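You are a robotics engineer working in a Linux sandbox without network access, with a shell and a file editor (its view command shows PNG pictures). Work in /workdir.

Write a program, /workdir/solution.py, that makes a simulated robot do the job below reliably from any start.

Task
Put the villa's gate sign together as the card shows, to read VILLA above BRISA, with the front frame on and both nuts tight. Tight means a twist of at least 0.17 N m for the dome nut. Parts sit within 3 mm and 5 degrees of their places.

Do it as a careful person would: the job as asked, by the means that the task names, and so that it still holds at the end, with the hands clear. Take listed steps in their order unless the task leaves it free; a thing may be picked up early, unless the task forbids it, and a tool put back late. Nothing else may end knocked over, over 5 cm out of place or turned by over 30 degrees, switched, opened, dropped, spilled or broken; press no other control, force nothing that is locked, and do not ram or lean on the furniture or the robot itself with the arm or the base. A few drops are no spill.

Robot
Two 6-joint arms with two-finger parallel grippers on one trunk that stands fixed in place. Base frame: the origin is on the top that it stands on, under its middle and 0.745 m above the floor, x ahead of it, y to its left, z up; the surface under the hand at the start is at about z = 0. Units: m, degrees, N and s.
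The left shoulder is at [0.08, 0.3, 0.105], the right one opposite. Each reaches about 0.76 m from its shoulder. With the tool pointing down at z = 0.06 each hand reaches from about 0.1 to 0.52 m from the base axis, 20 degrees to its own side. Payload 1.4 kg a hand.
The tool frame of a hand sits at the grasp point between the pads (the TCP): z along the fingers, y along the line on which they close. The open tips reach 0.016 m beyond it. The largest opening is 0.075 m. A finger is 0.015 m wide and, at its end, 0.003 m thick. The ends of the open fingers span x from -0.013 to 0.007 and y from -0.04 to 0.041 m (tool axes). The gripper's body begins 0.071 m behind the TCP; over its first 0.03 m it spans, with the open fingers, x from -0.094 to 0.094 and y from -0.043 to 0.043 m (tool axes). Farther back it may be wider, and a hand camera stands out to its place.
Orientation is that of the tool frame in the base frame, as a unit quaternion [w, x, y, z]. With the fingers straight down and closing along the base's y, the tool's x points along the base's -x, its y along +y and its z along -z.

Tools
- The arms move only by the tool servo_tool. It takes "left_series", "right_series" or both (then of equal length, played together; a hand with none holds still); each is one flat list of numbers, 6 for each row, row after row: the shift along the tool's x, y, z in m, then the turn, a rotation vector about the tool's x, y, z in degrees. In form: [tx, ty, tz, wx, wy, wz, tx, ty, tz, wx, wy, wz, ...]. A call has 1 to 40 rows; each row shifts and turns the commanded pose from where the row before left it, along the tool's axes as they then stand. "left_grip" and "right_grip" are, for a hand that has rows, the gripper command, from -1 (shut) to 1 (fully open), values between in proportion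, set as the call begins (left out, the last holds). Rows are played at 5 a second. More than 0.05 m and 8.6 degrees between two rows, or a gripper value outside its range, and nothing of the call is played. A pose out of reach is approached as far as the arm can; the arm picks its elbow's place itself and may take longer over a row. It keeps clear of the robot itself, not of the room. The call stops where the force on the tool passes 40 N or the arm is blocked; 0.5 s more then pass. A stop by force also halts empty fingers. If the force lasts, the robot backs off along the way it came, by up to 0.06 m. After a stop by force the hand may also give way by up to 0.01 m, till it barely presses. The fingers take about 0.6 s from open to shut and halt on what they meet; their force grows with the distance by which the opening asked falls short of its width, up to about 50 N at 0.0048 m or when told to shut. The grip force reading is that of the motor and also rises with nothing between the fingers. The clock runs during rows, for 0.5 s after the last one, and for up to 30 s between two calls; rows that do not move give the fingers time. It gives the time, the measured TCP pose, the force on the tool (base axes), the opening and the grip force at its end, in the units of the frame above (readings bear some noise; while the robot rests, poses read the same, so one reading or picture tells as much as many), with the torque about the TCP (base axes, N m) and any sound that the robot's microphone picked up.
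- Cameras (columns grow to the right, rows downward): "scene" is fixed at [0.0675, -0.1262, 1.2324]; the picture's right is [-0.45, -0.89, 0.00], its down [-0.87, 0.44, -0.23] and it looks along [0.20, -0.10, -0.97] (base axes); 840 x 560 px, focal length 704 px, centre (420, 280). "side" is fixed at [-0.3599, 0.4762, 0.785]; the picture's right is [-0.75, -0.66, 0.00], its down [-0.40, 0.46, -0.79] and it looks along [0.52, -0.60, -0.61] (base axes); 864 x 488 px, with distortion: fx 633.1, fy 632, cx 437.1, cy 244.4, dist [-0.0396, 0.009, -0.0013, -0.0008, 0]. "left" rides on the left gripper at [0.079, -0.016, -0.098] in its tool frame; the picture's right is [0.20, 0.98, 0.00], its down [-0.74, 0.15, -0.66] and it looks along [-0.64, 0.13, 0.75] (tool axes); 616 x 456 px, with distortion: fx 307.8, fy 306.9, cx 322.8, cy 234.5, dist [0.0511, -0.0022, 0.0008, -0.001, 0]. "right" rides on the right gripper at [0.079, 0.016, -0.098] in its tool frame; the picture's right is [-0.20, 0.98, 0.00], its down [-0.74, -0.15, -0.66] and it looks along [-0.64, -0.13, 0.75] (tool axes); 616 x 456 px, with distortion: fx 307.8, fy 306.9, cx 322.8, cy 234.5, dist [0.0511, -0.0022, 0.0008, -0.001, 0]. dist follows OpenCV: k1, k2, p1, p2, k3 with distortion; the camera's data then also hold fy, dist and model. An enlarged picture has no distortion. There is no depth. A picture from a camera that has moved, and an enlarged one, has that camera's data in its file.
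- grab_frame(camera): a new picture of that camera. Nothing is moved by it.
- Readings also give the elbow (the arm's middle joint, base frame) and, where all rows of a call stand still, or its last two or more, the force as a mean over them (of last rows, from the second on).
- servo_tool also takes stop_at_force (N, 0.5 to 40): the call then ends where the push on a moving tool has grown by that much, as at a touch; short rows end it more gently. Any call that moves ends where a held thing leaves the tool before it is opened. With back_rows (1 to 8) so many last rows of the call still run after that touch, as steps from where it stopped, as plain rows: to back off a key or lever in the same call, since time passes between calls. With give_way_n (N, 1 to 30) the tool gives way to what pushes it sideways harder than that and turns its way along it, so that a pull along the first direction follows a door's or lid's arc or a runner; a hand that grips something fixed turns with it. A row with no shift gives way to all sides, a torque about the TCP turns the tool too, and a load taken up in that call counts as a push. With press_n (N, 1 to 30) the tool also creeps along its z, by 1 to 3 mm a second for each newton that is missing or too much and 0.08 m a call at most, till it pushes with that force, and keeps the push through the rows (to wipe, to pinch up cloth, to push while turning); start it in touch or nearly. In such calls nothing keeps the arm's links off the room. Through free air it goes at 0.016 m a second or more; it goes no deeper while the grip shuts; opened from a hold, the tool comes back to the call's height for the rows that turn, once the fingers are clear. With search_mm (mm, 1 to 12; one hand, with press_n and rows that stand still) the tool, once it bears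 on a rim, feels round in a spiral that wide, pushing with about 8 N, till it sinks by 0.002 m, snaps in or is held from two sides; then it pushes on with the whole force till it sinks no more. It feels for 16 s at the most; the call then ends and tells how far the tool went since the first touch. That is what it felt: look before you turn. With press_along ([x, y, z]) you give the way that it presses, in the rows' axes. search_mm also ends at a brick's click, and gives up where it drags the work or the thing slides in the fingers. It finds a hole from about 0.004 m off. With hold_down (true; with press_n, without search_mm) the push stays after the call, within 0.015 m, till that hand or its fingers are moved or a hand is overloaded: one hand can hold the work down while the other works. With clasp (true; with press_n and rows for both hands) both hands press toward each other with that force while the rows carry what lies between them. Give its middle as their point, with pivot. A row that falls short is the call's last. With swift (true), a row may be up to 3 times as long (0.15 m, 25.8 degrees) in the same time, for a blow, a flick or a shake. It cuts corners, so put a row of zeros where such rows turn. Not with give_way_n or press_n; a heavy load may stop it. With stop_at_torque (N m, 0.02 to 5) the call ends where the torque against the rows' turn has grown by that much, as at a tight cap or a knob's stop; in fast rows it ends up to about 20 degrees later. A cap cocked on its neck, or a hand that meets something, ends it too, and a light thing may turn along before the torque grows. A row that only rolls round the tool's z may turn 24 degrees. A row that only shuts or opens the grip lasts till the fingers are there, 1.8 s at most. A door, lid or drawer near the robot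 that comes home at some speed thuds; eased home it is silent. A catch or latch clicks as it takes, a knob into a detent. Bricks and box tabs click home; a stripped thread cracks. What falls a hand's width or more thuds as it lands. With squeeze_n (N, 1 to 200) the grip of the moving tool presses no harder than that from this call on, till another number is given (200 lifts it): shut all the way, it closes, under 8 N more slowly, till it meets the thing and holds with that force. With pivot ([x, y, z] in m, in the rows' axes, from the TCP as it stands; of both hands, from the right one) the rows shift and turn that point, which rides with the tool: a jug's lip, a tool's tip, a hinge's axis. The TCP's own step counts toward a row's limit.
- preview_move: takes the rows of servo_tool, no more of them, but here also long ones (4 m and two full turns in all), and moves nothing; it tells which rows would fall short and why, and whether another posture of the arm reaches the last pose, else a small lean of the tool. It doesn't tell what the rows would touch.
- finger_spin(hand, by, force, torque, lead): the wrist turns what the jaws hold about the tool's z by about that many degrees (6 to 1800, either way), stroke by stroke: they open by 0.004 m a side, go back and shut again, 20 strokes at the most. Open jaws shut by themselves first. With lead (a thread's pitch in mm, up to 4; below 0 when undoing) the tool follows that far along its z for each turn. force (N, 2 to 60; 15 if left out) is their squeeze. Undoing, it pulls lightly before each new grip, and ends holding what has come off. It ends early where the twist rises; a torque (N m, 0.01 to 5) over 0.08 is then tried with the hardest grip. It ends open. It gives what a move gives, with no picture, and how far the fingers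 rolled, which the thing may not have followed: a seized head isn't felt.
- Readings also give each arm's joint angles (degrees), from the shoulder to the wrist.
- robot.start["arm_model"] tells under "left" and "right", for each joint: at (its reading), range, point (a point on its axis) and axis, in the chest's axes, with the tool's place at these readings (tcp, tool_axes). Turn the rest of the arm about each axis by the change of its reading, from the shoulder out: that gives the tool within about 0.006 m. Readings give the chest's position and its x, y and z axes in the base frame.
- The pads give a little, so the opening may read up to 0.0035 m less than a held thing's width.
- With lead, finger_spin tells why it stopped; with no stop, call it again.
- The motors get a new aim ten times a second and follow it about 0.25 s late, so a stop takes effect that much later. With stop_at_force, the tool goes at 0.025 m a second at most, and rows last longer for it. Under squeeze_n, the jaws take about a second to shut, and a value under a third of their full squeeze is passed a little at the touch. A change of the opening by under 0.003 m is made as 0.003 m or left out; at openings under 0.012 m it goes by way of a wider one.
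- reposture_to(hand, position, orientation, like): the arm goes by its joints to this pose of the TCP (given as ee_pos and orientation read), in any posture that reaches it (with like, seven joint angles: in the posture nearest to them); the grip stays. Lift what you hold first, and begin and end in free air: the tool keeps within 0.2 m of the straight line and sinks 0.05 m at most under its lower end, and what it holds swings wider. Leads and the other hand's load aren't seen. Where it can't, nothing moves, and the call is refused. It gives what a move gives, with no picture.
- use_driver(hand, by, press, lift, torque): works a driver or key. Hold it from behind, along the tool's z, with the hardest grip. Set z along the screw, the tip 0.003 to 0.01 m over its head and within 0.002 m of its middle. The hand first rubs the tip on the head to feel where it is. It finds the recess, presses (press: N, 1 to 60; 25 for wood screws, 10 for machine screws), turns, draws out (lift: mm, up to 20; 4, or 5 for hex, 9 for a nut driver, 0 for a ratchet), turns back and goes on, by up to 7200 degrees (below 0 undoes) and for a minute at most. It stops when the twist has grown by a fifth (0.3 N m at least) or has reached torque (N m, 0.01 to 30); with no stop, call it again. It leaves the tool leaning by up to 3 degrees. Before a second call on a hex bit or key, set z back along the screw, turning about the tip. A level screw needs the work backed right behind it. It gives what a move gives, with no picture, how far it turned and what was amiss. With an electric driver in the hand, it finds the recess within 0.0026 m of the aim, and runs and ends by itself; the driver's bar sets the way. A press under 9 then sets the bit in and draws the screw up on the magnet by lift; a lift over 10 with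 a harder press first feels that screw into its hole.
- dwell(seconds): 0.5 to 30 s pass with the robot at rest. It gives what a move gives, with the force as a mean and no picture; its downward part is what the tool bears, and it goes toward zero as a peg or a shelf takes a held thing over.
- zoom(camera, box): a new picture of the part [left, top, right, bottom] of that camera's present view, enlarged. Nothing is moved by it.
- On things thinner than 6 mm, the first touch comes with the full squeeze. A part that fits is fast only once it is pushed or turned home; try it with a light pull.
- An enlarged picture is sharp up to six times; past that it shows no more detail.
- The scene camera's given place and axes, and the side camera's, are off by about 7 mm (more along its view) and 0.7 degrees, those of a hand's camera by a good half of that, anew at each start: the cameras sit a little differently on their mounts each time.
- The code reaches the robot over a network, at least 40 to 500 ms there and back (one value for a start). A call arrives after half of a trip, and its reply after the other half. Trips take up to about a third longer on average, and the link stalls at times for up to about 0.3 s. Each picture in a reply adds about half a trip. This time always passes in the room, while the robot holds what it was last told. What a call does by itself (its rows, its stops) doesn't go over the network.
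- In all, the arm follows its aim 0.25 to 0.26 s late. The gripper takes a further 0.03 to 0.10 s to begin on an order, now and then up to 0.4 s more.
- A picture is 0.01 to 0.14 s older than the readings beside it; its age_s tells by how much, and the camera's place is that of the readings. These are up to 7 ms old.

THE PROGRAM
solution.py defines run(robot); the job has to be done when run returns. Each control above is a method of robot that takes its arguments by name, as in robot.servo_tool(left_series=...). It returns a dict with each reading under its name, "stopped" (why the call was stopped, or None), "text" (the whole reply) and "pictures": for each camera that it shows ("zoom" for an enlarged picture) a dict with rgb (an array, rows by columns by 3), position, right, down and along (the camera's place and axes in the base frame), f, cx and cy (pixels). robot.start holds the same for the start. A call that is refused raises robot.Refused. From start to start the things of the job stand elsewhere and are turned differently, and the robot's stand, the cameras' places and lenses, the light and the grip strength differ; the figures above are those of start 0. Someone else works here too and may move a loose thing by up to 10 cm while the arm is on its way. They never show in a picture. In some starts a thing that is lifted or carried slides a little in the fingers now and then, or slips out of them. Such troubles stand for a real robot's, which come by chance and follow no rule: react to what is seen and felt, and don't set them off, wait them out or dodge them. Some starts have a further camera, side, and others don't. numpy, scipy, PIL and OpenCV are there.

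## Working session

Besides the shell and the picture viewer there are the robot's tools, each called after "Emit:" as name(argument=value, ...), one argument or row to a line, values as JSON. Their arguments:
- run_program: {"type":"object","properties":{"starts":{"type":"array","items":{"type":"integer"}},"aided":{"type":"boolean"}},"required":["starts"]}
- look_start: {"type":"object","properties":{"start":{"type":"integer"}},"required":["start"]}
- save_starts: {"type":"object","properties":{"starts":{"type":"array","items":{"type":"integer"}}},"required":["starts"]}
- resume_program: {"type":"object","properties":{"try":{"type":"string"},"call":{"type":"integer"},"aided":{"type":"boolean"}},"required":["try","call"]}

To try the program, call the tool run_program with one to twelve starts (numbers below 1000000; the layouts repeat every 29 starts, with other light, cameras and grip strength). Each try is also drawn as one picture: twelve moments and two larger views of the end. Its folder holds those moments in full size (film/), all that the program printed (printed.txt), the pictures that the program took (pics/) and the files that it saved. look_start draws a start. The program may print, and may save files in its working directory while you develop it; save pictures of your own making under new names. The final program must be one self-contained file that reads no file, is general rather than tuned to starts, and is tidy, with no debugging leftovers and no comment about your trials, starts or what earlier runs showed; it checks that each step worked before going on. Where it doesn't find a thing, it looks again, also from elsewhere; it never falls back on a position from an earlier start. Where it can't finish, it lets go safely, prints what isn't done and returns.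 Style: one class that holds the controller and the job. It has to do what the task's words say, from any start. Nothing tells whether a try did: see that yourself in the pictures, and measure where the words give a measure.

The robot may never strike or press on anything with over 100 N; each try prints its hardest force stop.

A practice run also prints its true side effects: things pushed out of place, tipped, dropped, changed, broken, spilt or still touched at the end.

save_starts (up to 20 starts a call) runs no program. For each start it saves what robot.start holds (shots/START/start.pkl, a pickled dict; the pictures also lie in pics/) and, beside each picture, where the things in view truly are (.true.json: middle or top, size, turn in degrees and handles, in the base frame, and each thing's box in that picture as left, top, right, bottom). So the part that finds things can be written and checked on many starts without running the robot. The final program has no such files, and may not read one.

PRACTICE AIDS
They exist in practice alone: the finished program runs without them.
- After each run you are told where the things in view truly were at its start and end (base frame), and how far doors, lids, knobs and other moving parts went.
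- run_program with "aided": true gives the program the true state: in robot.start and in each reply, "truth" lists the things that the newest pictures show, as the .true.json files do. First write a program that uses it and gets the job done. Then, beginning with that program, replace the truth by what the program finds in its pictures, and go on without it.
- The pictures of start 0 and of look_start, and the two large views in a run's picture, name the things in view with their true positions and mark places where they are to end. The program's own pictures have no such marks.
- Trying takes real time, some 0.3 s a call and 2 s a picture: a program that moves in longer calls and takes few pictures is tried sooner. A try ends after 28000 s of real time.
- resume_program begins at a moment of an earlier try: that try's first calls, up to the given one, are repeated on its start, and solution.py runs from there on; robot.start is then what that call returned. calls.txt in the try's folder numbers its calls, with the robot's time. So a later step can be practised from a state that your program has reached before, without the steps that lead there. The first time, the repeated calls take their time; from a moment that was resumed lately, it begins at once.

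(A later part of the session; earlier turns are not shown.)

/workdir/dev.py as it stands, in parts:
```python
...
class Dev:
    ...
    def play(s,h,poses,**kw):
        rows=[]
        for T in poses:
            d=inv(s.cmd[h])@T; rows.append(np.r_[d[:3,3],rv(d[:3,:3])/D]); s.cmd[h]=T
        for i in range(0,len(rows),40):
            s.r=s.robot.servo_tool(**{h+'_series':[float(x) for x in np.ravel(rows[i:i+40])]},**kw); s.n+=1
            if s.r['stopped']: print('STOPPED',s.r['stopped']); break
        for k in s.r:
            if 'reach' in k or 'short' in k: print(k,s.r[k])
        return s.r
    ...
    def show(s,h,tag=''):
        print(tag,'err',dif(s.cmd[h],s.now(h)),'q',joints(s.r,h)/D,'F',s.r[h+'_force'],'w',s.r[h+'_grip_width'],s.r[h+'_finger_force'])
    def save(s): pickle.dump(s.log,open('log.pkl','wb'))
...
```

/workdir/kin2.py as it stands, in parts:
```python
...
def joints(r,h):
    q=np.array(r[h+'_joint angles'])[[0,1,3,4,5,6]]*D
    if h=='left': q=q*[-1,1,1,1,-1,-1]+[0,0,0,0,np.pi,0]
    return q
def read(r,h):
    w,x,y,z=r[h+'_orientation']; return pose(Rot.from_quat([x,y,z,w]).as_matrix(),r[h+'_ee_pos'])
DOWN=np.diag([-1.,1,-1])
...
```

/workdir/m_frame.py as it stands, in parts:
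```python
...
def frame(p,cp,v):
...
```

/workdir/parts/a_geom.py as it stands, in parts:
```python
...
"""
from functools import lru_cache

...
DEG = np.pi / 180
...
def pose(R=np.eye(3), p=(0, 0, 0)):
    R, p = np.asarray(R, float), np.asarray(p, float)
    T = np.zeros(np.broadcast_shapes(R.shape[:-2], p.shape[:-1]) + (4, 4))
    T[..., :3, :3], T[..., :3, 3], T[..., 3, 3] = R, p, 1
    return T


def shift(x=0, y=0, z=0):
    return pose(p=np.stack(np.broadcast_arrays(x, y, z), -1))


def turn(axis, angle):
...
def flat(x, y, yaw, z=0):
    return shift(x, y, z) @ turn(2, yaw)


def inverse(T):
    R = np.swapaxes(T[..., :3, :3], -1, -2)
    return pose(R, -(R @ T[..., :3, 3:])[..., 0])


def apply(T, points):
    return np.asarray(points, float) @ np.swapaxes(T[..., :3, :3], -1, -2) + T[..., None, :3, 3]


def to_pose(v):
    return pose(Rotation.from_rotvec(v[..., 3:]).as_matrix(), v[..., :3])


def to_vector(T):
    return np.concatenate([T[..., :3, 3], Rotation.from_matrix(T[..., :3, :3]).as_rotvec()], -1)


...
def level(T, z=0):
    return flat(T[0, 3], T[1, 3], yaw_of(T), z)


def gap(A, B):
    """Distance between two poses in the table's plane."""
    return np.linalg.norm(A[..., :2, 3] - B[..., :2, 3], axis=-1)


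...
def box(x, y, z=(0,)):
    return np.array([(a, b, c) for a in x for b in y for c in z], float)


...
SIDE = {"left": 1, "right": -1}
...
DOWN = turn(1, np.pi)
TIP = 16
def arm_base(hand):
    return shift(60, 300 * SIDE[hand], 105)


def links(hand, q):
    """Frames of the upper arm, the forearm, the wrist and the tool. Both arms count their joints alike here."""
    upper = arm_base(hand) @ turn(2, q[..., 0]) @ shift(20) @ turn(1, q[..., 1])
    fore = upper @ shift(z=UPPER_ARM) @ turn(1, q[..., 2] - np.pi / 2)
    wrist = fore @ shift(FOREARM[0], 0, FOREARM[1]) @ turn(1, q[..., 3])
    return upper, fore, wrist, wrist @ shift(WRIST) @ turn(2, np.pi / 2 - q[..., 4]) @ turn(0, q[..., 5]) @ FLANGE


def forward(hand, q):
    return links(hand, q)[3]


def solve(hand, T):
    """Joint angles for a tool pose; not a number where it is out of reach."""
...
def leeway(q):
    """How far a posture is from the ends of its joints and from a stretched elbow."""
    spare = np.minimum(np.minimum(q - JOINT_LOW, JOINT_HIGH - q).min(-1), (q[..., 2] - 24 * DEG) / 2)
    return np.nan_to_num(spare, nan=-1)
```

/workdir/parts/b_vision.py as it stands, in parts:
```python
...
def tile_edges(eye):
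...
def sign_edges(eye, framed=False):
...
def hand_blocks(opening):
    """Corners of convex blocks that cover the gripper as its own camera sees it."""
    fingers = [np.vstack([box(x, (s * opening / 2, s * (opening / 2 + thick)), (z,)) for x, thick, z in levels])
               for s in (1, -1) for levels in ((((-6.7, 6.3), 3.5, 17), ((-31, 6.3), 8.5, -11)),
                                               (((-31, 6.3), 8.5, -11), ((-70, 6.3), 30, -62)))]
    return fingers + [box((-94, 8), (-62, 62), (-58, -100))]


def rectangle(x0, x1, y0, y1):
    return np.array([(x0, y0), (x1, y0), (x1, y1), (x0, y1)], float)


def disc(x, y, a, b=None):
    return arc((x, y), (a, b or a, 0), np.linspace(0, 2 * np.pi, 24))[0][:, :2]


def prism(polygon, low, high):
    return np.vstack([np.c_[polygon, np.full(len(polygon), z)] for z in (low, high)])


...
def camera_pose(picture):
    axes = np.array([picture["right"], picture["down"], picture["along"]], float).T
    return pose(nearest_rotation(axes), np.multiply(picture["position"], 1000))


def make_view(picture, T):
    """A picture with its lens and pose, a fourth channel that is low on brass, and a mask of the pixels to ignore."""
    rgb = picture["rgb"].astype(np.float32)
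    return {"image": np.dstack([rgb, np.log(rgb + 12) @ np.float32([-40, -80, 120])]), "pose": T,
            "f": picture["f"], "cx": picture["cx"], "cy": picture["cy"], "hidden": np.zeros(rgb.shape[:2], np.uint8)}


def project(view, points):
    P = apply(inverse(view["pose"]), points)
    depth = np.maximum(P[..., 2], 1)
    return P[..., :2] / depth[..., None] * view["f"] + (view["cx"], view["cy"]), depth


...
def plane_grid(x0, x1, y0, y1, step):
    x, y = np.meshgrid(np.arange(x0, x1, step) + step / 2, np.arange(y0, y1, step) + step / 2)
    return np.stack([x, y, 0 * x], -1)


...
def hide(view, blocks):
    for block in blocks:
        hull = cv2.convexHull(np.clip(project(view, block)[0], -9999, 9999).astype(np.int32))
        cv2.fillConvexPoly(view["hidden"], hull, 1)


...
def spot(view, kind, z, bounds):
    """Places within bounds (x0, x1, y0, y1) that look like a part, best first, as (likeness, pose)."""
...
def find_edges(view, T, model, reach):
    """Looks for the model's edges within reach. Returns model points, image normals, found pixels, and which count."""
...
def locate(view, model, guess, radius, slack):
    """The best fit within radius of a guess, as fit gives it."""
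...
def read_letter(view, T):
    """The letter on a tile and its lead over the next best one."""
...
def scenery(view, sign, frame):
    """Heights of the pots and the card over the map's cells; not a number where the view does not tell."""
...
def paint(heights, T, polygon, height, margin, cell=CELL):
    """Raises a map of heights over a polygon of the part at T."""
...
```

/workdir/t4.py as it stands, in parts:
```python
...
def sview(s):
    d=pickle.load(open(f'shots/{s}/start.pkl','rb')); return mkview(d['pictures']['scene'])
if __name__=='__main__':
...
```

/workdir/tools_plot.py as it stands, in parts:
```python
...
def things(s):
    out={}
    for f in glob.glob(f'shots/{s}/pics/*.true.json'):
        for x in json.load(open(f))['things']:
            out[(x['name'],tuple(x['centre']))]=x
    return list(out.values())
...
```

View /workdir/view/a.png

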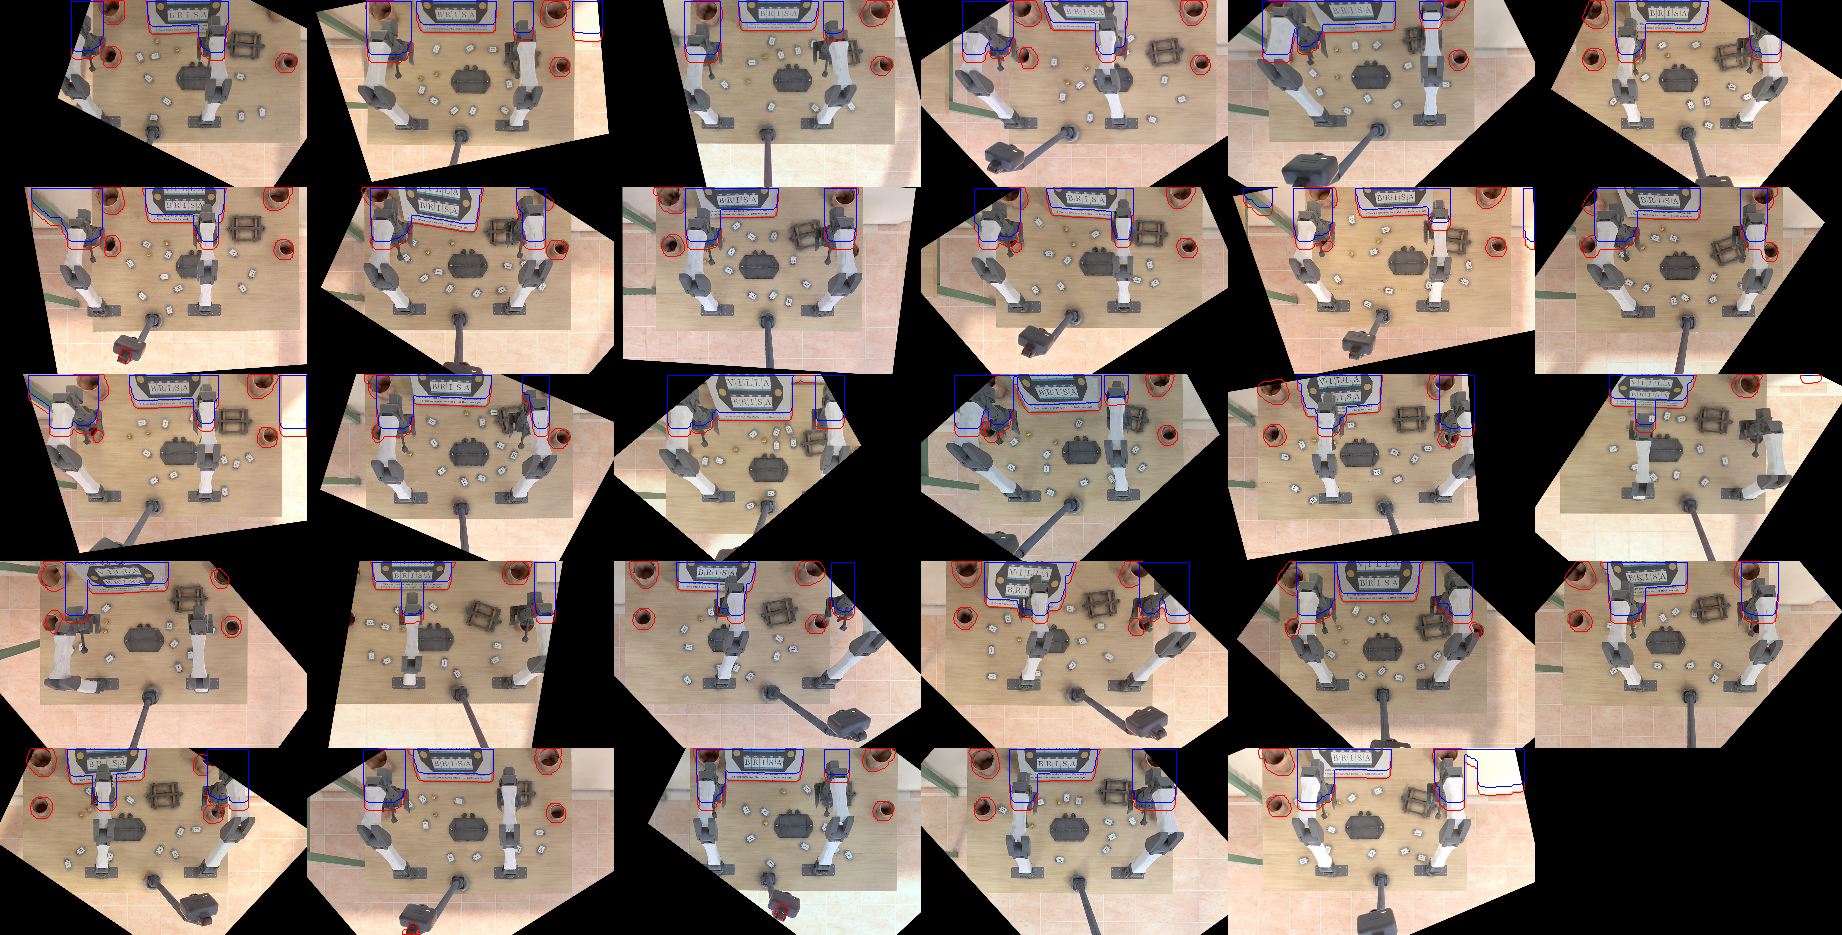

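```bash
cd /workdir && cat > parts/c_grasp.py <<'E'


# ---------------------------------------------------------------- grasps and the room that the hand takes

HOVER, TRAY_END, STAGE_ROOM = 45, 76.2, 52
RADIUS = {"tile": 34, "nut": 16, "sign": 125, "frame": 115}
SHAPES = {"tile": [TILE_SHAPE], "nut": [disc(0, 0, 13)], "frame": FRAME_SHAPES}
HEIGHT = {"tile": TILE_TOP, "nut": NUT_TOP, "frame": FRAME_TOP}
UNDERSIDE = {"tile": box((-15, 0, 15), (-29, -10, 10, 29)), "nut": prism(disc(0, 0, 13)[::3], 0, 0),
             "frame": np.vstack([box(np.linspace(-85, 85, 11), np.linspace(-70, 70, 9)), box((-113, -100, 100, 113), (-9, 9))])}
HAND_BODY = np.vstack([box(np.linspace(-94, 6, 5), (-44, -22, 0, 22, 44), (-70, -100)), box((63, 95), (-30, 0, 30), (-82, -114)),
                       box((25,), (-12, 12), (-110,)), box((-76, -44, -12), (-32, 0, 32), (-140, -190))])
WRIST_BODY = box((-40, 20, 80), (-45, 45), (-45, 20, 85))
FOREARM_BODY = box((60, 130, 200), (-35, 35), (15,))


def hand_points(opening, width):
    """Points of the hand in the tool frame, each with the clearance that it needs."""
    fingers = [box(np.linspace(far, 6, 3), np.outer((1, -1), (width / 2 + 2.6, opening / 2, opening / 2 + thick)).ravel(), (z,))
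               for z, far, thick in ((TIP, -6, 3), (4, -16, 5), (-11, -30, 8), (-32, -48, 17), (-60, -75, 26))]
    points = np.vstack(fingers + [HAND_BODY])
    return points, np.clip(0.14 * (TIP - points[:, 2]), 0, 10)


def make_grasps(ways, leans):
    """Ways are (place of the fingertips, turn, width, opening, cost, whether it serves to mount the part)."""
    return [{"tool": shift(*tips) @ shift(z=3.5 * abs(np.sin(lean * DEG))) @ turn(2, yaw * DEG) @ DOWN
             @ turn(1, -lean * DEG) @ shift(z=-TIP), "width": width, "opening": opening,
             "cost": cost + (lean / 12) ** 2, "mounts": mounts and abs(lean) <= most}
            for tips, yaw, width, opening, cost, mounts, most in ways for lean in leans]


GRASPS = {
    "tile": make_grasps([((0, 0, 4.4), yaw, 58, opening, cost, True, 24) for yaw in (0, 180) for opening, cost in ((72, 0), (64, 2))]
                        + [((0, y, 3.5), yaw, 30, opening, cost + abs(y) / 6, False, 0) for yaw in (90, 270)
                           for y in (0, 14, -14) for opening, cost in ((44, 0.5), (36, 2.5))],
                        (0, 8, -8, 16, -16, 24, -24, 32, -32)),
    "nut": make_grasps([((0, 0, 2.8), yaw, 25.5, 42, 0, True, 0) for yaw in range(0, 360, 15)], (0, 10, -10, 20, -20, 30, -30)),
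    "frame": make_grasps([((0, y, 0.6), yaw, width, 30, cost, True, 16) for yaw in (0, 180)
                          for y, width, cost in ((0, 13.8, 0), (65.35, 10.7, 5), (-65.35, 10.7, 5))], (0, 8, -8, 16, -16, 24, -24)),
}


def height_at(heights, points):
    cells = np.nan_to_num((points[..., :2] - MAP[::2]) / CELL).astype(int)
    return heights[np.clip(cells[..., 1], 0, heights.shape[0] - 1), np.clip(cells[..., 0], 0, heights.shape[1] - 1)]


def headroom(heights, points, needed=0):
    return (points[..., 2] - needed - height_at(heights, points)).min(-1)


def robot_heights():
    """The robot's own plates, pedestals and mast."""
    heights = np.zeros(plane_grid(*MAP, CELL).shape[:2], np.float32)
    for hand in SIDE:
        paint(heights, arm_base(hand), rectangle(-36, 36, -100, 100), 12, 0)
        paint(heights, arm_base(hand), disc(0, 0, 46), 150, 0)
    paint(heights, np.eye(4), disc(0, 0, 50), 30, 0)
    paint(heights, np.eye(4), disc(0, 0, 28), 900, 0)
    return heights
E
cat > parts/d_class.py <<'E'


# ---------------------------------------------------------------- the controller

# Doubt about an arm before it has seen anything: joint zeros, place of its base, place of its fingertips.
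ARM_DOUBT = np.r_[np.full(6, 1.5 * DEG), 14, 14, 4, 0.8 * DEG, 0.8 * DEG, DEG, 1, 1, 1]
DRAG = np.array([0.12, 0.12, 0.12, 0.28, 0.28, 0.28]) * DEG
RAISED = np.array([0, 0, 90, 85, 90, 0]) * DEG
UNITS = np.array([1000, 1000, 1000, DEG, DEG, DEG])


class GateSign:
    """A step that goes wrong raises RuntimeError; the job then lets go, surveys the table and carries on."""

    def __init__(self, robot):
        self.robot, self.reading = robot, dict(robot.start)
        self.lens = dict(robot.start["pictures"])
        self.mount = {hand: inverse(self.read_pose(hand)) @ camera_pose(self.lens[hand]) for hand in SIDE}
        self.errors = {hand: np.zeros(len(ARM_DOUBT)) for hand in SIDE}
        self.doubt = {hand: np.diag(ARM_DOUBT ** 2) for hand in SIDE}
        self.drag = {hand: np.zeros(6) for hand in SIDE}
        self.calibrated, self.oriented, self.parked = set(), set(), set()
        self.fixtures = robot_heights()
        self.scenery = np.full_like(self.fixtures, np.nan)
        self.sign, self.loose, self.held = None, [], None
        self.tiles, self.frame, self.nuts = {}, None, {}
        self.avoided = []

    # ---- readings and the model of each arm

    def call(self, tool, **arguments):
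        reply = getattr(self.robot, tool)(**arguments)
        self.reading.update(reply)
        self.count = getattr(self, "count", 0) + 1  #D
        return reply

    def read_pose(self, hand):
        w, x, y, z = self.reading[hand + "_orientation"]
        return pose(Rotation.from_quat([x, y, z, w]).as_matrix(), np.multiply(self.reading[hand + "_ee_pos"], 1000))

    def joints(self, hand):
        q = solve(hand, self.read_pose(hand))
        if np.isnan(q).any():
            q = np.delete(self.reading[hand + "_joint angles"], 2) * DEG
            if hand == "left":
                q = q * (-1, 1, 1, 1, -1, -1) + (0, 0, 0, 0, np.pi, 0)
        return q

    def opening(self, hand):
        return self.reading[hand + "_grip_width"] * 1000

    def true_pose(self, hand, q, errors=None):
        e = self.errors[hand] if errors is None else errors
        base = arm_base(hand) @ to_pose(e[..., 6:12]) @ inverse(arm_base(hand))
        return base @ forward(hand, q + e[..., :6]) @ pose(p=e[..., 12:])

    def joints_for(self, hand, T):
        e = self.errors[hand]
        base = arm_base(hand) @ inverse(to_pose(e[6:12])) @ inverse(arm_base(hand))
        return solve(hand, base @ T @ pose(p=-e[12:])) - e[:6]

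    def tool(self, hand):
        return self.true_pose(hand, self.joints(hand))

    def learn(self, hand, seen, mapped):
        """Corrects the arm's model by how a flat-lying part is seen against where the survey has it."""
        q, steps = self.joints(hand), np.diag(ARM_DOUBT) * 1e-3
        relative = inverse(self.tool(hand)) @ seen
        miss = to_vector(inverse(mapped) @ self.true_pose(hand, q, self.errors[hand] + np.vstack([0 * ARM_DOUBT, steps])) @ relative)
        J = (miss[1:] - miss[0]).T / np.diag(steps)
        noise = np.diag(np.array([4, 4, 0.6, 0.35 * DEG, 0.35 * DEG, DEG]) ** 2)
        for rows in ([2, 3, 4], [0, 1, 5]):
            H, P = J[rows], self.doubt[hand]
            spread = np.linalg.inv(H @ P @ H.T + noise[np.ix_(rows, rows)])
            if miss[0, rows] @ spread @ miss[0, rows] > 25:
                break
            gain = P @ H.T @ spread
            change = -gain @ miss[0, rows]
            self.errors[hand], self.doubt[hand] = self.errors[hand] + change, P - gain @ H @ P
            miss[0] += J @ change
        return self.tool(hand) @ relative

    # ---- moving

    def play(self, hand, path, **options):
        """Runs the arm through joint postures that begin at its present one."""
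        poses = forward(hand, np.vstack([path, path[-1]]))
        rows = to_vector(inverse(poses[:-1]) @ poses[1:]) / UNITS
        self.parked.discard(hand)
        for chunk in np.array_split(rows, (len(rows) + 39) // 40):
            reply = self.call("servo_tool", **{hand + "_series": chunk.ravel().tolist()}, **options)
            if reply["stopped"]:
                raise RuntimeError(f"the {hand} arm was stopped: {reply['stopped']}")

    def densify(self, hand, stations, step):
        """Postures along straight joint paths, at most step mm apart, slow at both ends."""
        fine = np.vstack([np.linspace(a, b, 40) for a, b in zip(stations, stations[1:])])
        poses = forward(hand, fine)
        moves = to_vector(inverse(poses[:-1]) @ poses[1:])
        sizes = np.maximum(np.linalg.norm(moves[:, :3], axis=1), np.linalg.norm(moves[:, 3:], axis=1) * step / (7 * DEG))
        length = np.r_[0, np.cumsum(sizes + 1e-9)]
        count = int(length[-1] / step) + 1
        paces = np.ones(count) if count < 3 else np.r_[0.35, 0.7, np.ones(count - 1), 0.7, 0.35]
        marks = np.r_[0, np.cumsum(paces)] / paces.sum() * length[-1]
        return np.stack([np.interp(marks, length, column) for column in fine.T], 1)

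    def miss(self, hand, target):
        """How far the fingertips are from a target, with a degree counted as 0.7 mm."""
        v = to_vector(inverse(target @ shift(z=TIP)) @ self.tool(hand) @ shift(z=TIP))
        return max(np.linalg.norm(v[:3]), 40 * np.linalg.norm(v[3:]))

    def steer(self, hand, target, within=1.0, tries=3, step=10):
        """A short move to a true tool pose. Joints that reverse are led by the slack that their friction takes up."""
        goal = self.joints_for(hand, target)
        if leeway(goal) < 0.5 * DEG:
            raise RuntimeError(f"a pose is out of the {hand} arm's reach")
        for _ in range(tries):
            now = self.joints(hand)
            way = np.where(np.abs(goal - now) > 0.25 * DRAG, np.sign(goal - now), self.drag[hand])
            lead = DRAG * (way - self.drag[hand])
            self.play(hand, np.vstack([now, self.densify(hand, [now + lead, goal + lead], step)[1:]]))
            moved = self.joints(hand) - now
            self.drag[hand] = np.where(np.abs(moved) > DRAG, np.sign(moved),
                                       np.clip(self.drag[hand] + (goal - now + lead - moved) / DRAG, -1, 1))
            self.trace(f"steer {np.round((goal - now) / DEG, 2)} left {np.round((goal - self.joints(hand)) / DEG, 2)} {self.miss(hand, target):.2f}")  #D
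            if self.miss(hand, target) < within:
                break

    def grip(self, hand, opening, rows=3):
        self.call("servo_tool", **{hand + "_series": [0.0] * 6 * rows, hand + "_grip": float(opening / 37.5 - 1)})

    def room(self, hand, q, heights, opening, width):
        """The least spare height under the hand and the forearm in each posture."""
        _, fore, wrist, _ = links(hand, q + self.errors[hand][:6])
        points, needed = hand_points(opening, width)
        arm = np.concatenate([apply(fore, FOREARM_BODY), apply(wrist, WRIST_BODY)], -2)
        return np.minimum(headroom(heights, apply(self.true_pose(hand, q), points), needed), headroom(heights, arm, 10))

    def travel(self, hand, goal, opening=None):
        """Goes to a posture by the lowest route that keeps the hand and its load clear of everything."""
        if leeway(goal) < 0.5 * DEG:
            raise RuntimeError(f"a pose is out of the {hand} arm's reach")
        heights, now = self.heights(self.held, 12), self.joints(hand)
        width = max(self.opening(hand), opening or 0)
        routes = []
        for rises in sorted(((a, b) for a in (0, 0.15, 0.35, 0.65, 1) for b in (0, 0.15, 0.35, 0.65, 1)), key=sum):
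            stations = [now] + [q + rise * (RAISED - q) * (0, 1, 1, 1, 1, 0) for q, rise in zip((now, goal), rises)] + [goal]
            path = self.densify(hand, stations, 8)
            spare = self.room(hand, path, heights, width, width)
            if self.held:
                load = apply(self.true_pose(hand, path) @ self.held["hold"], UNDERSIDE[self.held["kind"]])
                spare = np.minimum(spare, headroom(heights, load))
            routes.append((np.maximum(12 - spare, 0).sum(), stations))
            if routes[-1][0] == 0:
                break
        path = self.densify(hand, min(routes, key=lambda route: route[0])[1], 24 if self.held else 36)
        self.trace(f"travel {hand} {np.round(goal / DEG)} routes {len(routes)} worst {min(r[0] for r in routes):.0f} rows {len(path)}")  #D
        self.play(hand, path, **({} if opening is None else {hand + "_grip": float(opening / 37.5 - 1)}))
        self.drag[hand] = np.clip((path[-1] - path[max(len(path) - 4, 0)]) / DRAG, -1, 1)

    def park(self, hand, swing=142):
        if hand not in self.parked or swing != 142:
            self.travel(hand, np.array([swing * SIDE[hand], 15, 72, 82, 90, 0]) * DEG if swing == 142
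                        else RAISED + (swing * SIDE[hand] * DEG, 0, 0, 0, 0, 0), 75)
            if swing == 142:
                self.parked.add(hand)

    def take_turn(self, hand):
        for other in SIDE:
            if other != hand:
                self.park(other)

    @staticmethod
    def above(T, height):
        """A tool pose lifted straight up at first, and then along the tool's axis."""
        return shift(z=min(height, 14)) @ T @ shift(z=-max(height - 14, 0))

    def rise(self, hand, height):
        """Lifts the hand, as far as it reaches, until the fingertips are at that height."""
        T = self.tool(hand)
        lift = height - apply(T, [(0, 0, TIP)])[0, 2]
        for part in (min(lift, 14), lift):
            if part > 1 and leeway(self.joints_for(hand, self.above(T, part))) > DEG:
                self.steer(hand, self.above(T, part), tries=1, step=12)

    # ---- looking

    def eye(self, camera):
        return self.tool(camera) @ self.mount[camera] if camera in SIDE else camera_pose(self.lens[camera])

    def look(self, camera, centre=None, radius=None):
        """An undistorted picture of a camera's whole field, or enlarged round a point."""
        lens = self.lens[camera]
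        size = np.array(lens["rgb"].shape[1::-1], float)
        middle, half = size / 2, size / 2
        if centre is not None:
            uv, depth = project({**lens, "pose": self.eye(camera)}, [centre])
            half = size / 2 * np.clip(radius * lens["f"] / depth[0] / (size[1] / 2), 0.15, 1)
            middle = np.clip(uv[0], half, size - half)
        picture = self.call("zoom", camera=camera, box=np.round(np.r_[middle - half, middle + half]).astype(int).tolist())
        view = make_view(picture["pictures"]["zoom"], self.eye(camera))
        if camera in SIDE and camera in self.calibrated:
            hide(view, [apply(self.tool(camera), block) for block in hand_blocks(self.opening(camera))])
        return view

    def calibrate(self, hand):
        """Finds where the hand's camera really sits, from the outline of its open fingers."""
        view = self.look(hand, apply(self.tool(hand), [(0, 0, -5)])[0], 58)
        view["pose"] = self.mount[hand]
        model = partial(finger_edges, opening=self.opening(hand))
        T, share, count = locate(view, model, np.eye(4), 12, (5, 5, 5, 0.3, 0.3, 0.3))
        self.note(f"fingers {hand} {v6(T)} {share:.2f} {count}", view, [(model, T)])  #D
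        if share > 0.8 and count > 60:
            self.mount[hand] = inverse(T) @ self.mount[hand]
            self.calibrated.add(hand)

    def identify(self, camera, kind, guess):
        """Takes a close look at a likely place. Returns the part that lies there, if any."""
        near = camera in SIDE
        view = self.look(camera, guess[:3, 3], RADIUS[kind] + 25)
        again = spot(view, kind, guess[2, 3], np.repeat(guess[:2, 3], 2) + (-16, 16, -16, 16))
        tilt = 0.01 if kind == "nut" else 3 if near else 0.5
        T, share, count = locate(view, EDGES[kind], again[0][1] if again else guess, 6,
                                 (6, 6, 15 if kind != "nut" else 0.5, tilt, tilt, 0.01 if kind == "nut" else 6))
        letter, lead, likeness = read_letter(view, T) if kind == "tile" else (None, 1, 1)
        self.note(f"seen {kind} {letter} {v6(T)} share {share:.2f} {count} letter {likeness:.2f} {lead:.2f}", view, [(EDGES[kind], T)])  #D
        if share < 0.4 or count < 25 or likeness < 0.55 or lead < 0.05:
            return None
        eye = view["pose"][:3, 3]
        T[:3, 3] = eye + (T[:3, 3] - eye) * (eye[2] - guess[2, 3]) / (eye[2] - T[2, 3])
        T = level(T, guess[2, 3])
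        return {"kind": kind, "letter": letter, "pose": T, "mapped": None if near or kind == "nut" else T}

    def missing(self):
        """What has still to be found: kinds of parts, and letters for the tiles."""
        wanted = Counter(letter for row, word in enumerate(WORDS) for i, letter in enumerate(word) if (row, i) not in self.tiles)
        wanted.update(sign=self.sign is None, frame=self.frame is None, nut=2 - len(self.nuts))
        return wanted - Counter(part["letter"] or part["kind"] for part in self.loose)

    def search(self, camera):
        """Adds what a camera shows to the map and to the list of parts."""
        view = self.look(camera)
        for kind in ("sign", "frame", "tile", "nut"):
            places = spot(view, kind, REST_TOP * (kind == "frame"), (-80, 680, -780, 780))
            for likeness, guess in places[:16 if kind == "tile" else 5]:
                if likeness < 0.36 or not any(key == kind or (kind == "tile" and len(key) == 1) for key in self.missing()):
                    break
                taken = [part["pose"] for part in self.loose if part["kind"] == kind]
                if self.sign is not None:
                    taken += [self.sign["pose"] @ T for T in self.tiles.values()] * (kind == "tile")
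                    taken += [self.sign["pose"] @ shift(STUD_X * end) for end in self.nuts] * (kind == "nut")
                    taken += [self.sign["pose"]] * (kind == "frame" and len(self.tiles) < 10)
                if any(gap(guess, T) < (45 if camera in SIDE else 20) for T in taken):
                    continue
                part = self.identify(camera, kind, guess)
                if part and kind == "sign":
                    self.sign = part
                elif part and (part["letter"] or kind) in self.missing():
                    self.loose.append(part)
        frames = [part["pose"] for part in self.loose if part["kind"] == "frame"]
        chart = scenery(view, self.sign and self.sign["pose"], frames[0] if frames else self.rest)
        self.scenery = np.where(np.isnan(self.scenery), chart, self.scenery)

    def survey(self):
        """Finds the loose parts afresh, moving the arms out of the way as long as something is missing."""
        self.loose = []
        for swing in (142, 75, 30):
            for hand in SIDE:
                self.park(hand, swing)
                if hand not in self.calibrated:
                    self.calibrate(hand)
            self.search("scene")
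            if not self.missing() and len(self.calibrated) == 2:
                break
        self.note(f"survey: missing {dict(self.missing())}", chart=True)  #D
        if self.missing():
            raise RuntimeError("not found: " + ", ".join(self.missing()))

    rest = None

    def heights(self, without=None, margin=2):
        """A map of how high everything stands. What no camera has shown counts as high as a pot."""
        heights = np.zeros_like(self.fixtures)
        for part in self.loose:
            if part is not without:
                for shape in SHAPES[part["kind"]]:
                    top = apply(part["pose"], prism(shape, 0, HEIGHT[part["kind"]]))[:, 2].max()
                    paint(heights, part["pose"], shape, max(top, HEIGHT[part["kind"]]), 0)
        if self.sign:
            T = level(self.sign["pose"])
            for shape, top in zip(SIGN_SHAPES, (WALL_TOP - 3, 10, 10)):
                paint(heights, T, shape, top, 0)
            for end in (1, -1):
                paint(heights, T, disc(STUD_X * end, 0, 13 if end in self.nuts else 4), STUD_TOP + 18 * (end in self.nuts), 0)
            for tile in self.tiles.values():
                paint(heights, T @ tile, TILE_SHAPE, PLATE_TOP + TILE_TOP, 0)
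        kernel = cv2.getStructuringElement(cv2.MORPH_ELLIPSE, (2 * margin // CELL | 1,) * 2)
        return np.maximum(cv2.dilate(np.maximum(heights, self.fixtures), kernel), np.nan_to_num(self.scenery, nan=POT_TOP))

    def sight(self, hand, part, radius, view=None):
        """Renews a part's pose, in the frame of this arm's model, from its own camera."""
        kind = part["kind"]
        view = view or self.look(hand, part["pose"][:3, 3], RADIUS[kind] + radius + 4)
        model = self.sign_model if kind == "sign" else EDGES[kind]
        angle = 5 if radius > 8 else 0.5
        slack = (radius, radius, 0.15, 0.01, 0.01, 0.01) if kind == "nut" else (radius, radius, radius, angle, angle, angle)
        T, share, count = locate(view, model, part["pose"], radius, slack)
        self.note(f"sight {kind} moved {v6(inverse(part['pose']) @ T)} {share:.2f} {count}", view, [(model, T)])  #D
        if share < 0.45 or count < 20 or (kind == "tile" and radius > 8 and read_letter(view, T)[0] != part["letter"]):
            raise RuntimeError(f"the {kind} is not where it was")
        if radius > 8 and part["mapped"] is not None:
            T = self.learn(hand, T, part["mapped"])
        part["pose"] = T

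    def sign_model(self, eye):
        """The edges of the sign with what has been put on it."""
        edges = [sign_edges(eye, self.frame is not None)]
        if len(self.tiles) == 10:
            for T in self.tiles.values():
                points, along, colour = tile_edges(eye)
                keep = (np.abs(points[:, 0]) < 14) & (np.abs(points[:, 1]) < 26)
                edges.append((apply(T, points)[keep][::2], (along @ T[:3, :3].T)[keep][::2], colour[keep][::2]))
        return tuple(np.vstack(column) for column in zip(*edges))

    def approach(self, hand, goal, stages, look):
        """Goes down to a goal in stages of (height, tolerance), looking after each move."""
        for height, tolerance in stages:
            for _ in range(6):
                self.steer(hand, self.above(goal(), height), max(tolerance / 2, 0.3))
                look()
                self.trace(f"stage {height}: miss {self.miss(hand, self.above(goal(), height)):.2f}")  #D
                if self.miss(hand, self.above(goal(), height)) < tolerance:
                    break
            else:
                if self.miss(hand, self.above(goal(), height)) > 2 * tolerance:
                    raise RuntimeError("the hand does not settle over its goal")

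    # ---- planning

    def effort(self, hand, poses, grasp, heights, spare=4):
        """What it costs to use a grasp on a part at each of some poses; infinite where it cannot be done."""
        tools = poses @ grasp["tool"]
        postures = [self.joints_for(hand, self.above(tools, height)) for height in (0, 14, 30, HOVER)]
        free = np.min([leeway(q) for q in postures], 0) / DEG
        cost = np.where(free > spare, grasp["cost"] + 12 / np.maximum(free, 1), np.inf)
        for q in postures:
            rows = np.flatnonzero(np.isfinite(cost))
            if len(rows):
                cost[rows[self.room(hand, q[rows], heights, grasp["opening"], grasp["width"]) < -0.5]] = np.inf
        for other, T in self.avoided:
            if other == hand:
                cost[np.abs(tools - T).max((-1, -2), where=np.arange(4) < 3, initial=0) + gap(tools, T) / 200 < 0.12] += 25
        return cost

    def plan(self, part, goals):
        """The best next move of a part: (cost, hand, grasp, pose, whether that pose is a goal or only on the way)."""
        heights, kind = self.heights(part), part["kind"]
        picks, ends, best = [], [], (np.inf,)
        for hand in SIDE:
            for grasp in GRASPS[kind]:
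                pick = self.effort(hand, part["pose"][None], grasp, heights)[0]
                picks.append((pick, hand, grasp))
                if grasp["mounts"]:
                    end = self.effort(hand, goals, {**grasp, "opening": grasp["width"] + 4}, heights)
                    ends.append((end.min(), hand, grasp))
                    best = min(best, (pick + end.min(), hand, grasp, goals[end.argmin()], True), key=lambda move: move[0])
        if best[0] < 8:
            return best
        stages = self.stages(part, heights)
        if not len(stages):
            return best
        onward = np.full(len(stages), 40.0)
        for end, hand, grasp in sorted(ends, key=lambda item: item[0])[:6]:
            onward = np.minimum(onward, end + 2 * self.effort(hand, stages, grasp, heights, 12))
        onward += (gap(stages, part["pose"]) + gap(stages, goals[0])) / 250
        for pick, hand, grasp in sorted(picks, key=lambda item: item[0])[:8]:
            if np.isfinite(pick):
                cost = 6 + pick + self.effort(hand, stages, {**grasp, "cost": 0}, heights, 8) + onward
                best = min(best, (cost.min(), hand, grasp, stages[cost.argmin()], False), key=lambda move: move[0])
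        return best

    def stages(self, part, heights):
        """Poses on the bare table, among the robot and the parts, where a part can be set down for a new grasp."""
        clear = cv2.distanceTransform((heights == 0).astype(np.uint8), cv2.DIST_L2, 5) * CELL
        anchors = [T[:2, 3] for T in [self.sign["pose"], *map(arm_base, SIDE)] + [other["pose"] for other in self.loose]]
        hull = cv2.convexHull(np.float32(anchors + self.ground))
        spots = plane_grid(90, 540, -620, 620, 30).reshape(-1, 3)
        spots = [p for p in spots[height_at(clear, spots) > RADIUS[part["kind"]] + 22] if cv2.pointPolygonTest(hull, p[:2].tolist(), False) > 0]
        return np.array([flat(x, y, yaw * DEG) for x, y, _ in spots for yaw in range(0, 360, 30)])

    ground = []

    # ---- handling

    def get_bearings(self, hand):
        """Looks at a few parts from well above, so that the arm's model is good before the hand goes low."""
        self.oriented.add(hand)
        heights, seen = self.heights(margin=40), []
        for part in sorted([self.sign] + self.loose, key=lambda part: abs(gap(part["pose"], arm_base(hand)) - 300)):
            if len(seen) == 3 or part["mapped"] is None or any(gap(part["pose"], T) < 130 for T in seen):
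                continue
            tools = flat(*part["pose"][:2, 3], np.arange(0, 360, 20) * DEG, 85) @ DOWN
            q = self.joints_for(hand, tools)
            fine = (leeway(q) > 5 * DEG) & (self.room(hand, np.nan_to_num(q), heights, 75, 75) > 25)
            if fine.any():
                self.travel(hand, q[fine][np.abs(q[fine, 5] - (len(seen) - 1) * 50 * DEG).argmin()], 75)
                self.sight(hand, part, 45)
                seen.append(part["pose"])
        for part in [self.sign] + self.loose:
            if part["mapped"] is not None:
                part["pose"] = part["mapped"]

    def pick(self, hand, part, grasp):
        def goal():
            return part["pose"] @ grasp["tool"]

        self.travel(hand, self.joints_for(hand, self.above(goal(), HOVER)), grasp["opening"])
        self.sight(hand, part, 25)
        part["mapped"] = None
        self.approach(hand, goal, ((14, 1.5), (0, 0.8)), lambda: self.sight(hand, part, 5))
        self.grip(hand, 0, 4)
        self.held = part
        part.update(hand=hand, width=self.opening(hand), hold=inverse(grasp["tool"]))
        self.note(f"gripped {self.opening(hand):.1f} force {self.reading[hand + '_finger_force']}")  #D
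        if not grasp["width"] - 4.5 < part["width"] < grasp["width"] + 1.5:
            raise RuntimeError(f"the fingers did not close on the {part['kind']}")
        self.rise(hand, apply(self.tool(hand), [(0, 0, TIP)])[0, 2] + HOVER)
        self.check_hold(hand, self.look(hand, (self.tool(hand) @ part["hold"])[:3, 3], RADIUS[part["kind"]] + 8), 5)

    def check_hold(self, hand, view, radius):
        """Measures how the held part sits in the fingers, then masks it in the view."""
        part, tool = self.held, self.tool(hand)
        kind = part["kind"]
        if self.opening(hand) < part["width"] - 3:
            self.held = None
            raise RuntimeError(f"the {kind} has slipped out of the fingers")
        slack = (2, 2, 0.1, 0.01, 0.01, 0.01) if kind == "nut" else (radius / 3,) * 6
        T, share, count = locate(view, EDGES[kind], tool @ part["hold"], radius, slack)
        if share < 0.6 and kind != "nut":
            T, share, count = max([(T, share, count)] + [
                locate(view, EDGES[kind], tool @ shift(z=12) @ turn(1, angle * DEG) @ shift(z=-12) @ part["hold"], 10, (5,) * 6)
                for angle in (0, 8, -8, 16, -16, 28, -28)], key=lambda result: result[2])
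        self.note(f"hold {kind} changed {v6(inverse(tool @ part['hold']) @ T)} {share:.2f} {count}", view, [(EDGES[kind], T)])  #D
        if share < 0.4:
            raise RuntimeError(f"the {kind} is not seen in the fingers")
        part["hold"] = inverse(tool) @ T
        hide(view, [apply(T, prism(shape + np.sign(shape - shape.mean(0)), 0, HEIGHT[kind])) for shape in SHAPES[kind]])

    def release(self, hand, extra):
        part, self.held = self.held, None
        part["pose"] = self.tool(hand) @ part["hold"]
        self.grip(hand, min(part["width"] + extra, 75))
        self.rise(hand, apply(self.tool(hand), [(0, 0, TIP)])[0, 2] + HOVER)

    def set_down(self, hand, T):
        """Puts the held part on the bare table."""
        part = self.held
        self.travel(hand, self.joints_for(hand, self.above(T @ inverse(part["hold"]), HOVER)))
        self.check_hold(hand, self.look(hand), 3)
        goal = T @ inverse(part["hold"])
        self.steer(hand, self.above(goal, 6), 0.7)
        self.steer(hand, shift(z=-1.5) @ goal, tries=1, step=3)
        self.release(hand, 12)
        part["pose"] = level(part["pose"])
        self.sight(hand, part, 8)
        part["pose"] = level(part["pose"])

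    def watch(self, hand, radius):
        """One picture that renews both the hold on the carried part and the pose of the sign."""
        view = self.look(hand)
        self.check_hold(hand, view, 3)
        self.sight(hand, self.sign, radius, view)

    def carry(self, hand, place, height=HOVER):
        """Brings the held part over a place on the sign. Returns the part's pose on the sign as a function of nothing."""
        self.sign["pose"] = self.sign["mapped"]
        self.travel(hand, self.joints_for(hand, self.above(self.sign["pose"] @ place @ inverse(self.held["hold"]), height)))
        self.watch(hand, 25)

    def on_sign(self, hand):
        """Where the held part is in the sign's frame."""
        return inverse(self.sign["pose"]) @ self.tool(hand) @ self.held["hold"]

    def tool_for(self, place):
        return self.sign["pose"] @ place @ inverse(self.held["hold"])

    # ---- the three steps of the job

    @staticmethod
    def slot_pose(slot, x=None):
        row, i = slot
        return shift((i - 2) * PITCH if x is None else x, ROW_Y * (1 - 2 * row), PLATE_TOP)

    def open_slots(self):
        """Rows are filled from both ends, so that all their play is left for the last tile."""
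        slots = []
        for row in (0, 1):
            empty = [i for i in range(5) if (row, i) not in self.tiles]
            slots += [(row, i) for i in sorted({empty[0], empty[-1]})] if empty else []
        return slots

    def lay_tile(self, hand, slot):
        row, i = slot
        part = self.held
        low = max([T[0, 3] + 30 for (r, k), T in self.tiles.items() if r == row and k < i], default=15 - TRAY_END)
        high = min([T[0, 3] - 30 for (r, k), T in self.tiles.items() if r == row and k > i], default=TRAY_END - 15)
        backed = [k in (-1, 5) or (row, k) in self.tiles for k in (i - 1, i + 1)]
        if all(backed):
            entry = end = (low + high) / 2
        else:
            entry, end = (low + 2.5, low - 0.6) if backed[0] else (high - 2.5, high + 0.6)
        self.note(f"slot {slot} low {low:.2f} high {high:.2f}")  #D
        self.carry(hand, self.slot_pose(slot, entry))
        tight = 0.5 if all(backed) else 0.7
        self.approach(hand, lambda: self.tool_for(self.slot_pose(slot, entry)), ((22, 2), (11, tight), (6, 0.8)),
                      lambda: self.watch(hand, 4))
        tips = apply(inverse(part["hold"]), box((-5.6, 5.6), (0,), (TIP,)))[:, 2].min()
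        lift = max(WALL_TOP - PLATE_TOP - tips, 0) + 0.4
        for x, z in ((entry, lift + 0.8), (end, lift)):
            self.steer(hand, self.tool_for(shift(z=z) @ self.slot_pose(slot, x)), 0.4, tries=2, step=3)
        self.watch(hand, 4)
        self.note(f"before release {v6(inverse(self.slot_pose(slot, end)) @ self.on_sign(hand))} lift {lift:.1f}")  #D
        if self.on_sign(hand)[2, 3] > PLATE_TOP + lift + 2:
            raise RuntimeError("the tile does not go down into its row")
        self.release(hand, 6)
        self.check_tile(hand, part, slot)

    def check_tile(self, hand, part, slot):
        view = self.look(hand)
        self.sight(hand, self.sign, 6, view)
        for other, guess in [(slot, self.slot_pose(slot))] + [item for item in self.tiles.items() if item[0][0] == slot[0]]:
            T, share, count = locate(view, tile_edges, self.sign["pose"] @ guess, 4, (3, 3, 2, 3, 3, 3))
            T = inverse(self.sign["pose"]) @ T
            off = to_vector(inverse(self.slot_pose(other)) @ T)
            self.note(f"tile {other} off {off / (1, 1, 1, DEG, DEG, DEG)} {share:.2f} {count}", view if other == slot else None, [(tile_edges, self.sign["pose"] @ T)])  #D
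            seen = share > 0.5 and count > 45
            if seen and np.linalg.norm(off[:2]) < 2.7 and abs(off[2]) < 1.6 and np.linalg.norm(off[3:]) < 3.5 * DEG:
                self.tiles[other] = level(T, PLATE_TOP)
            elif seen or other == slot:
                self.tiles.pop(other, None)
                raise RuntimeError("a tile does not lie flat in its place")
        self.loose = [other for other in self.loose if other is not part]

    def fit_frame(self, hand, place):
        part = self.held
        self.carry(hand, place, HOVER)
        self.approach(hand, lambda: self.tool_for(place), ((28, 1.5), (17, 0.5)), lambda: self.watch(hand, 4))
        for height in (11, 5, 0):
            self.steer(hand, self.tool_for(shift(z=height) @ place), 0.5, tries=2, step=3)
            self.watch(hand, 4)
            self.note(f"frame at {height}: {v6(inverse(place) @ self.on_sign(hand))}")  #D
        self.release(hand, 10)
        self.frame = place
        self.loose = [other for other in self.loose if other is not part]

    def screw_nut(self, hand, end):
        raise SystemExit  #D

    def next_move(self):
        """The cheapest move that the present step of the job allows, with the way to finish it."""
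        sign = self.sign["mapped"]
        self.sign["pose"] = sign
        if len(self.tiles) < 10:
            jobs = [(part, [self.slot_pose(slot)], self.lay_tile, slot, 0.6 * (2 - abs(slot[1] - 2)) ** 2)
                    for slot in self.open_slots() for part in self.loose if part["letter"] == WORDS[slot[0]][slot[1]]]
        elif self.frame is None:
            jobs = [(part, [place], self.fit_frame, place, 0) for part in self.loose if part["kind"] == "frame"
                    for place in flat(0, 0, np.array([0, np.pi]), BOSS_TOP)]
        else:
            jobs = [(part, flat(STUD_X * end, 0, np.arange(0, 360, 15) * DEG, STUD_TOP), self.screw_nut, end, 0)
                    for part in self.loose if part["kind"] == "nut" for end in (1, -1) if end not in self.nuts]
        moves = [(self.plan(part, sign @ np.array(places)), part, finish, where, extra) for part, places, finish, where, extra in jobs]
        return min(moves, key=lambda move: move[0][0] + move[4])[:4]

    def advance(self):
        move, part, finish, where = self.next_move()
        if not np.isfinite(move[0]):
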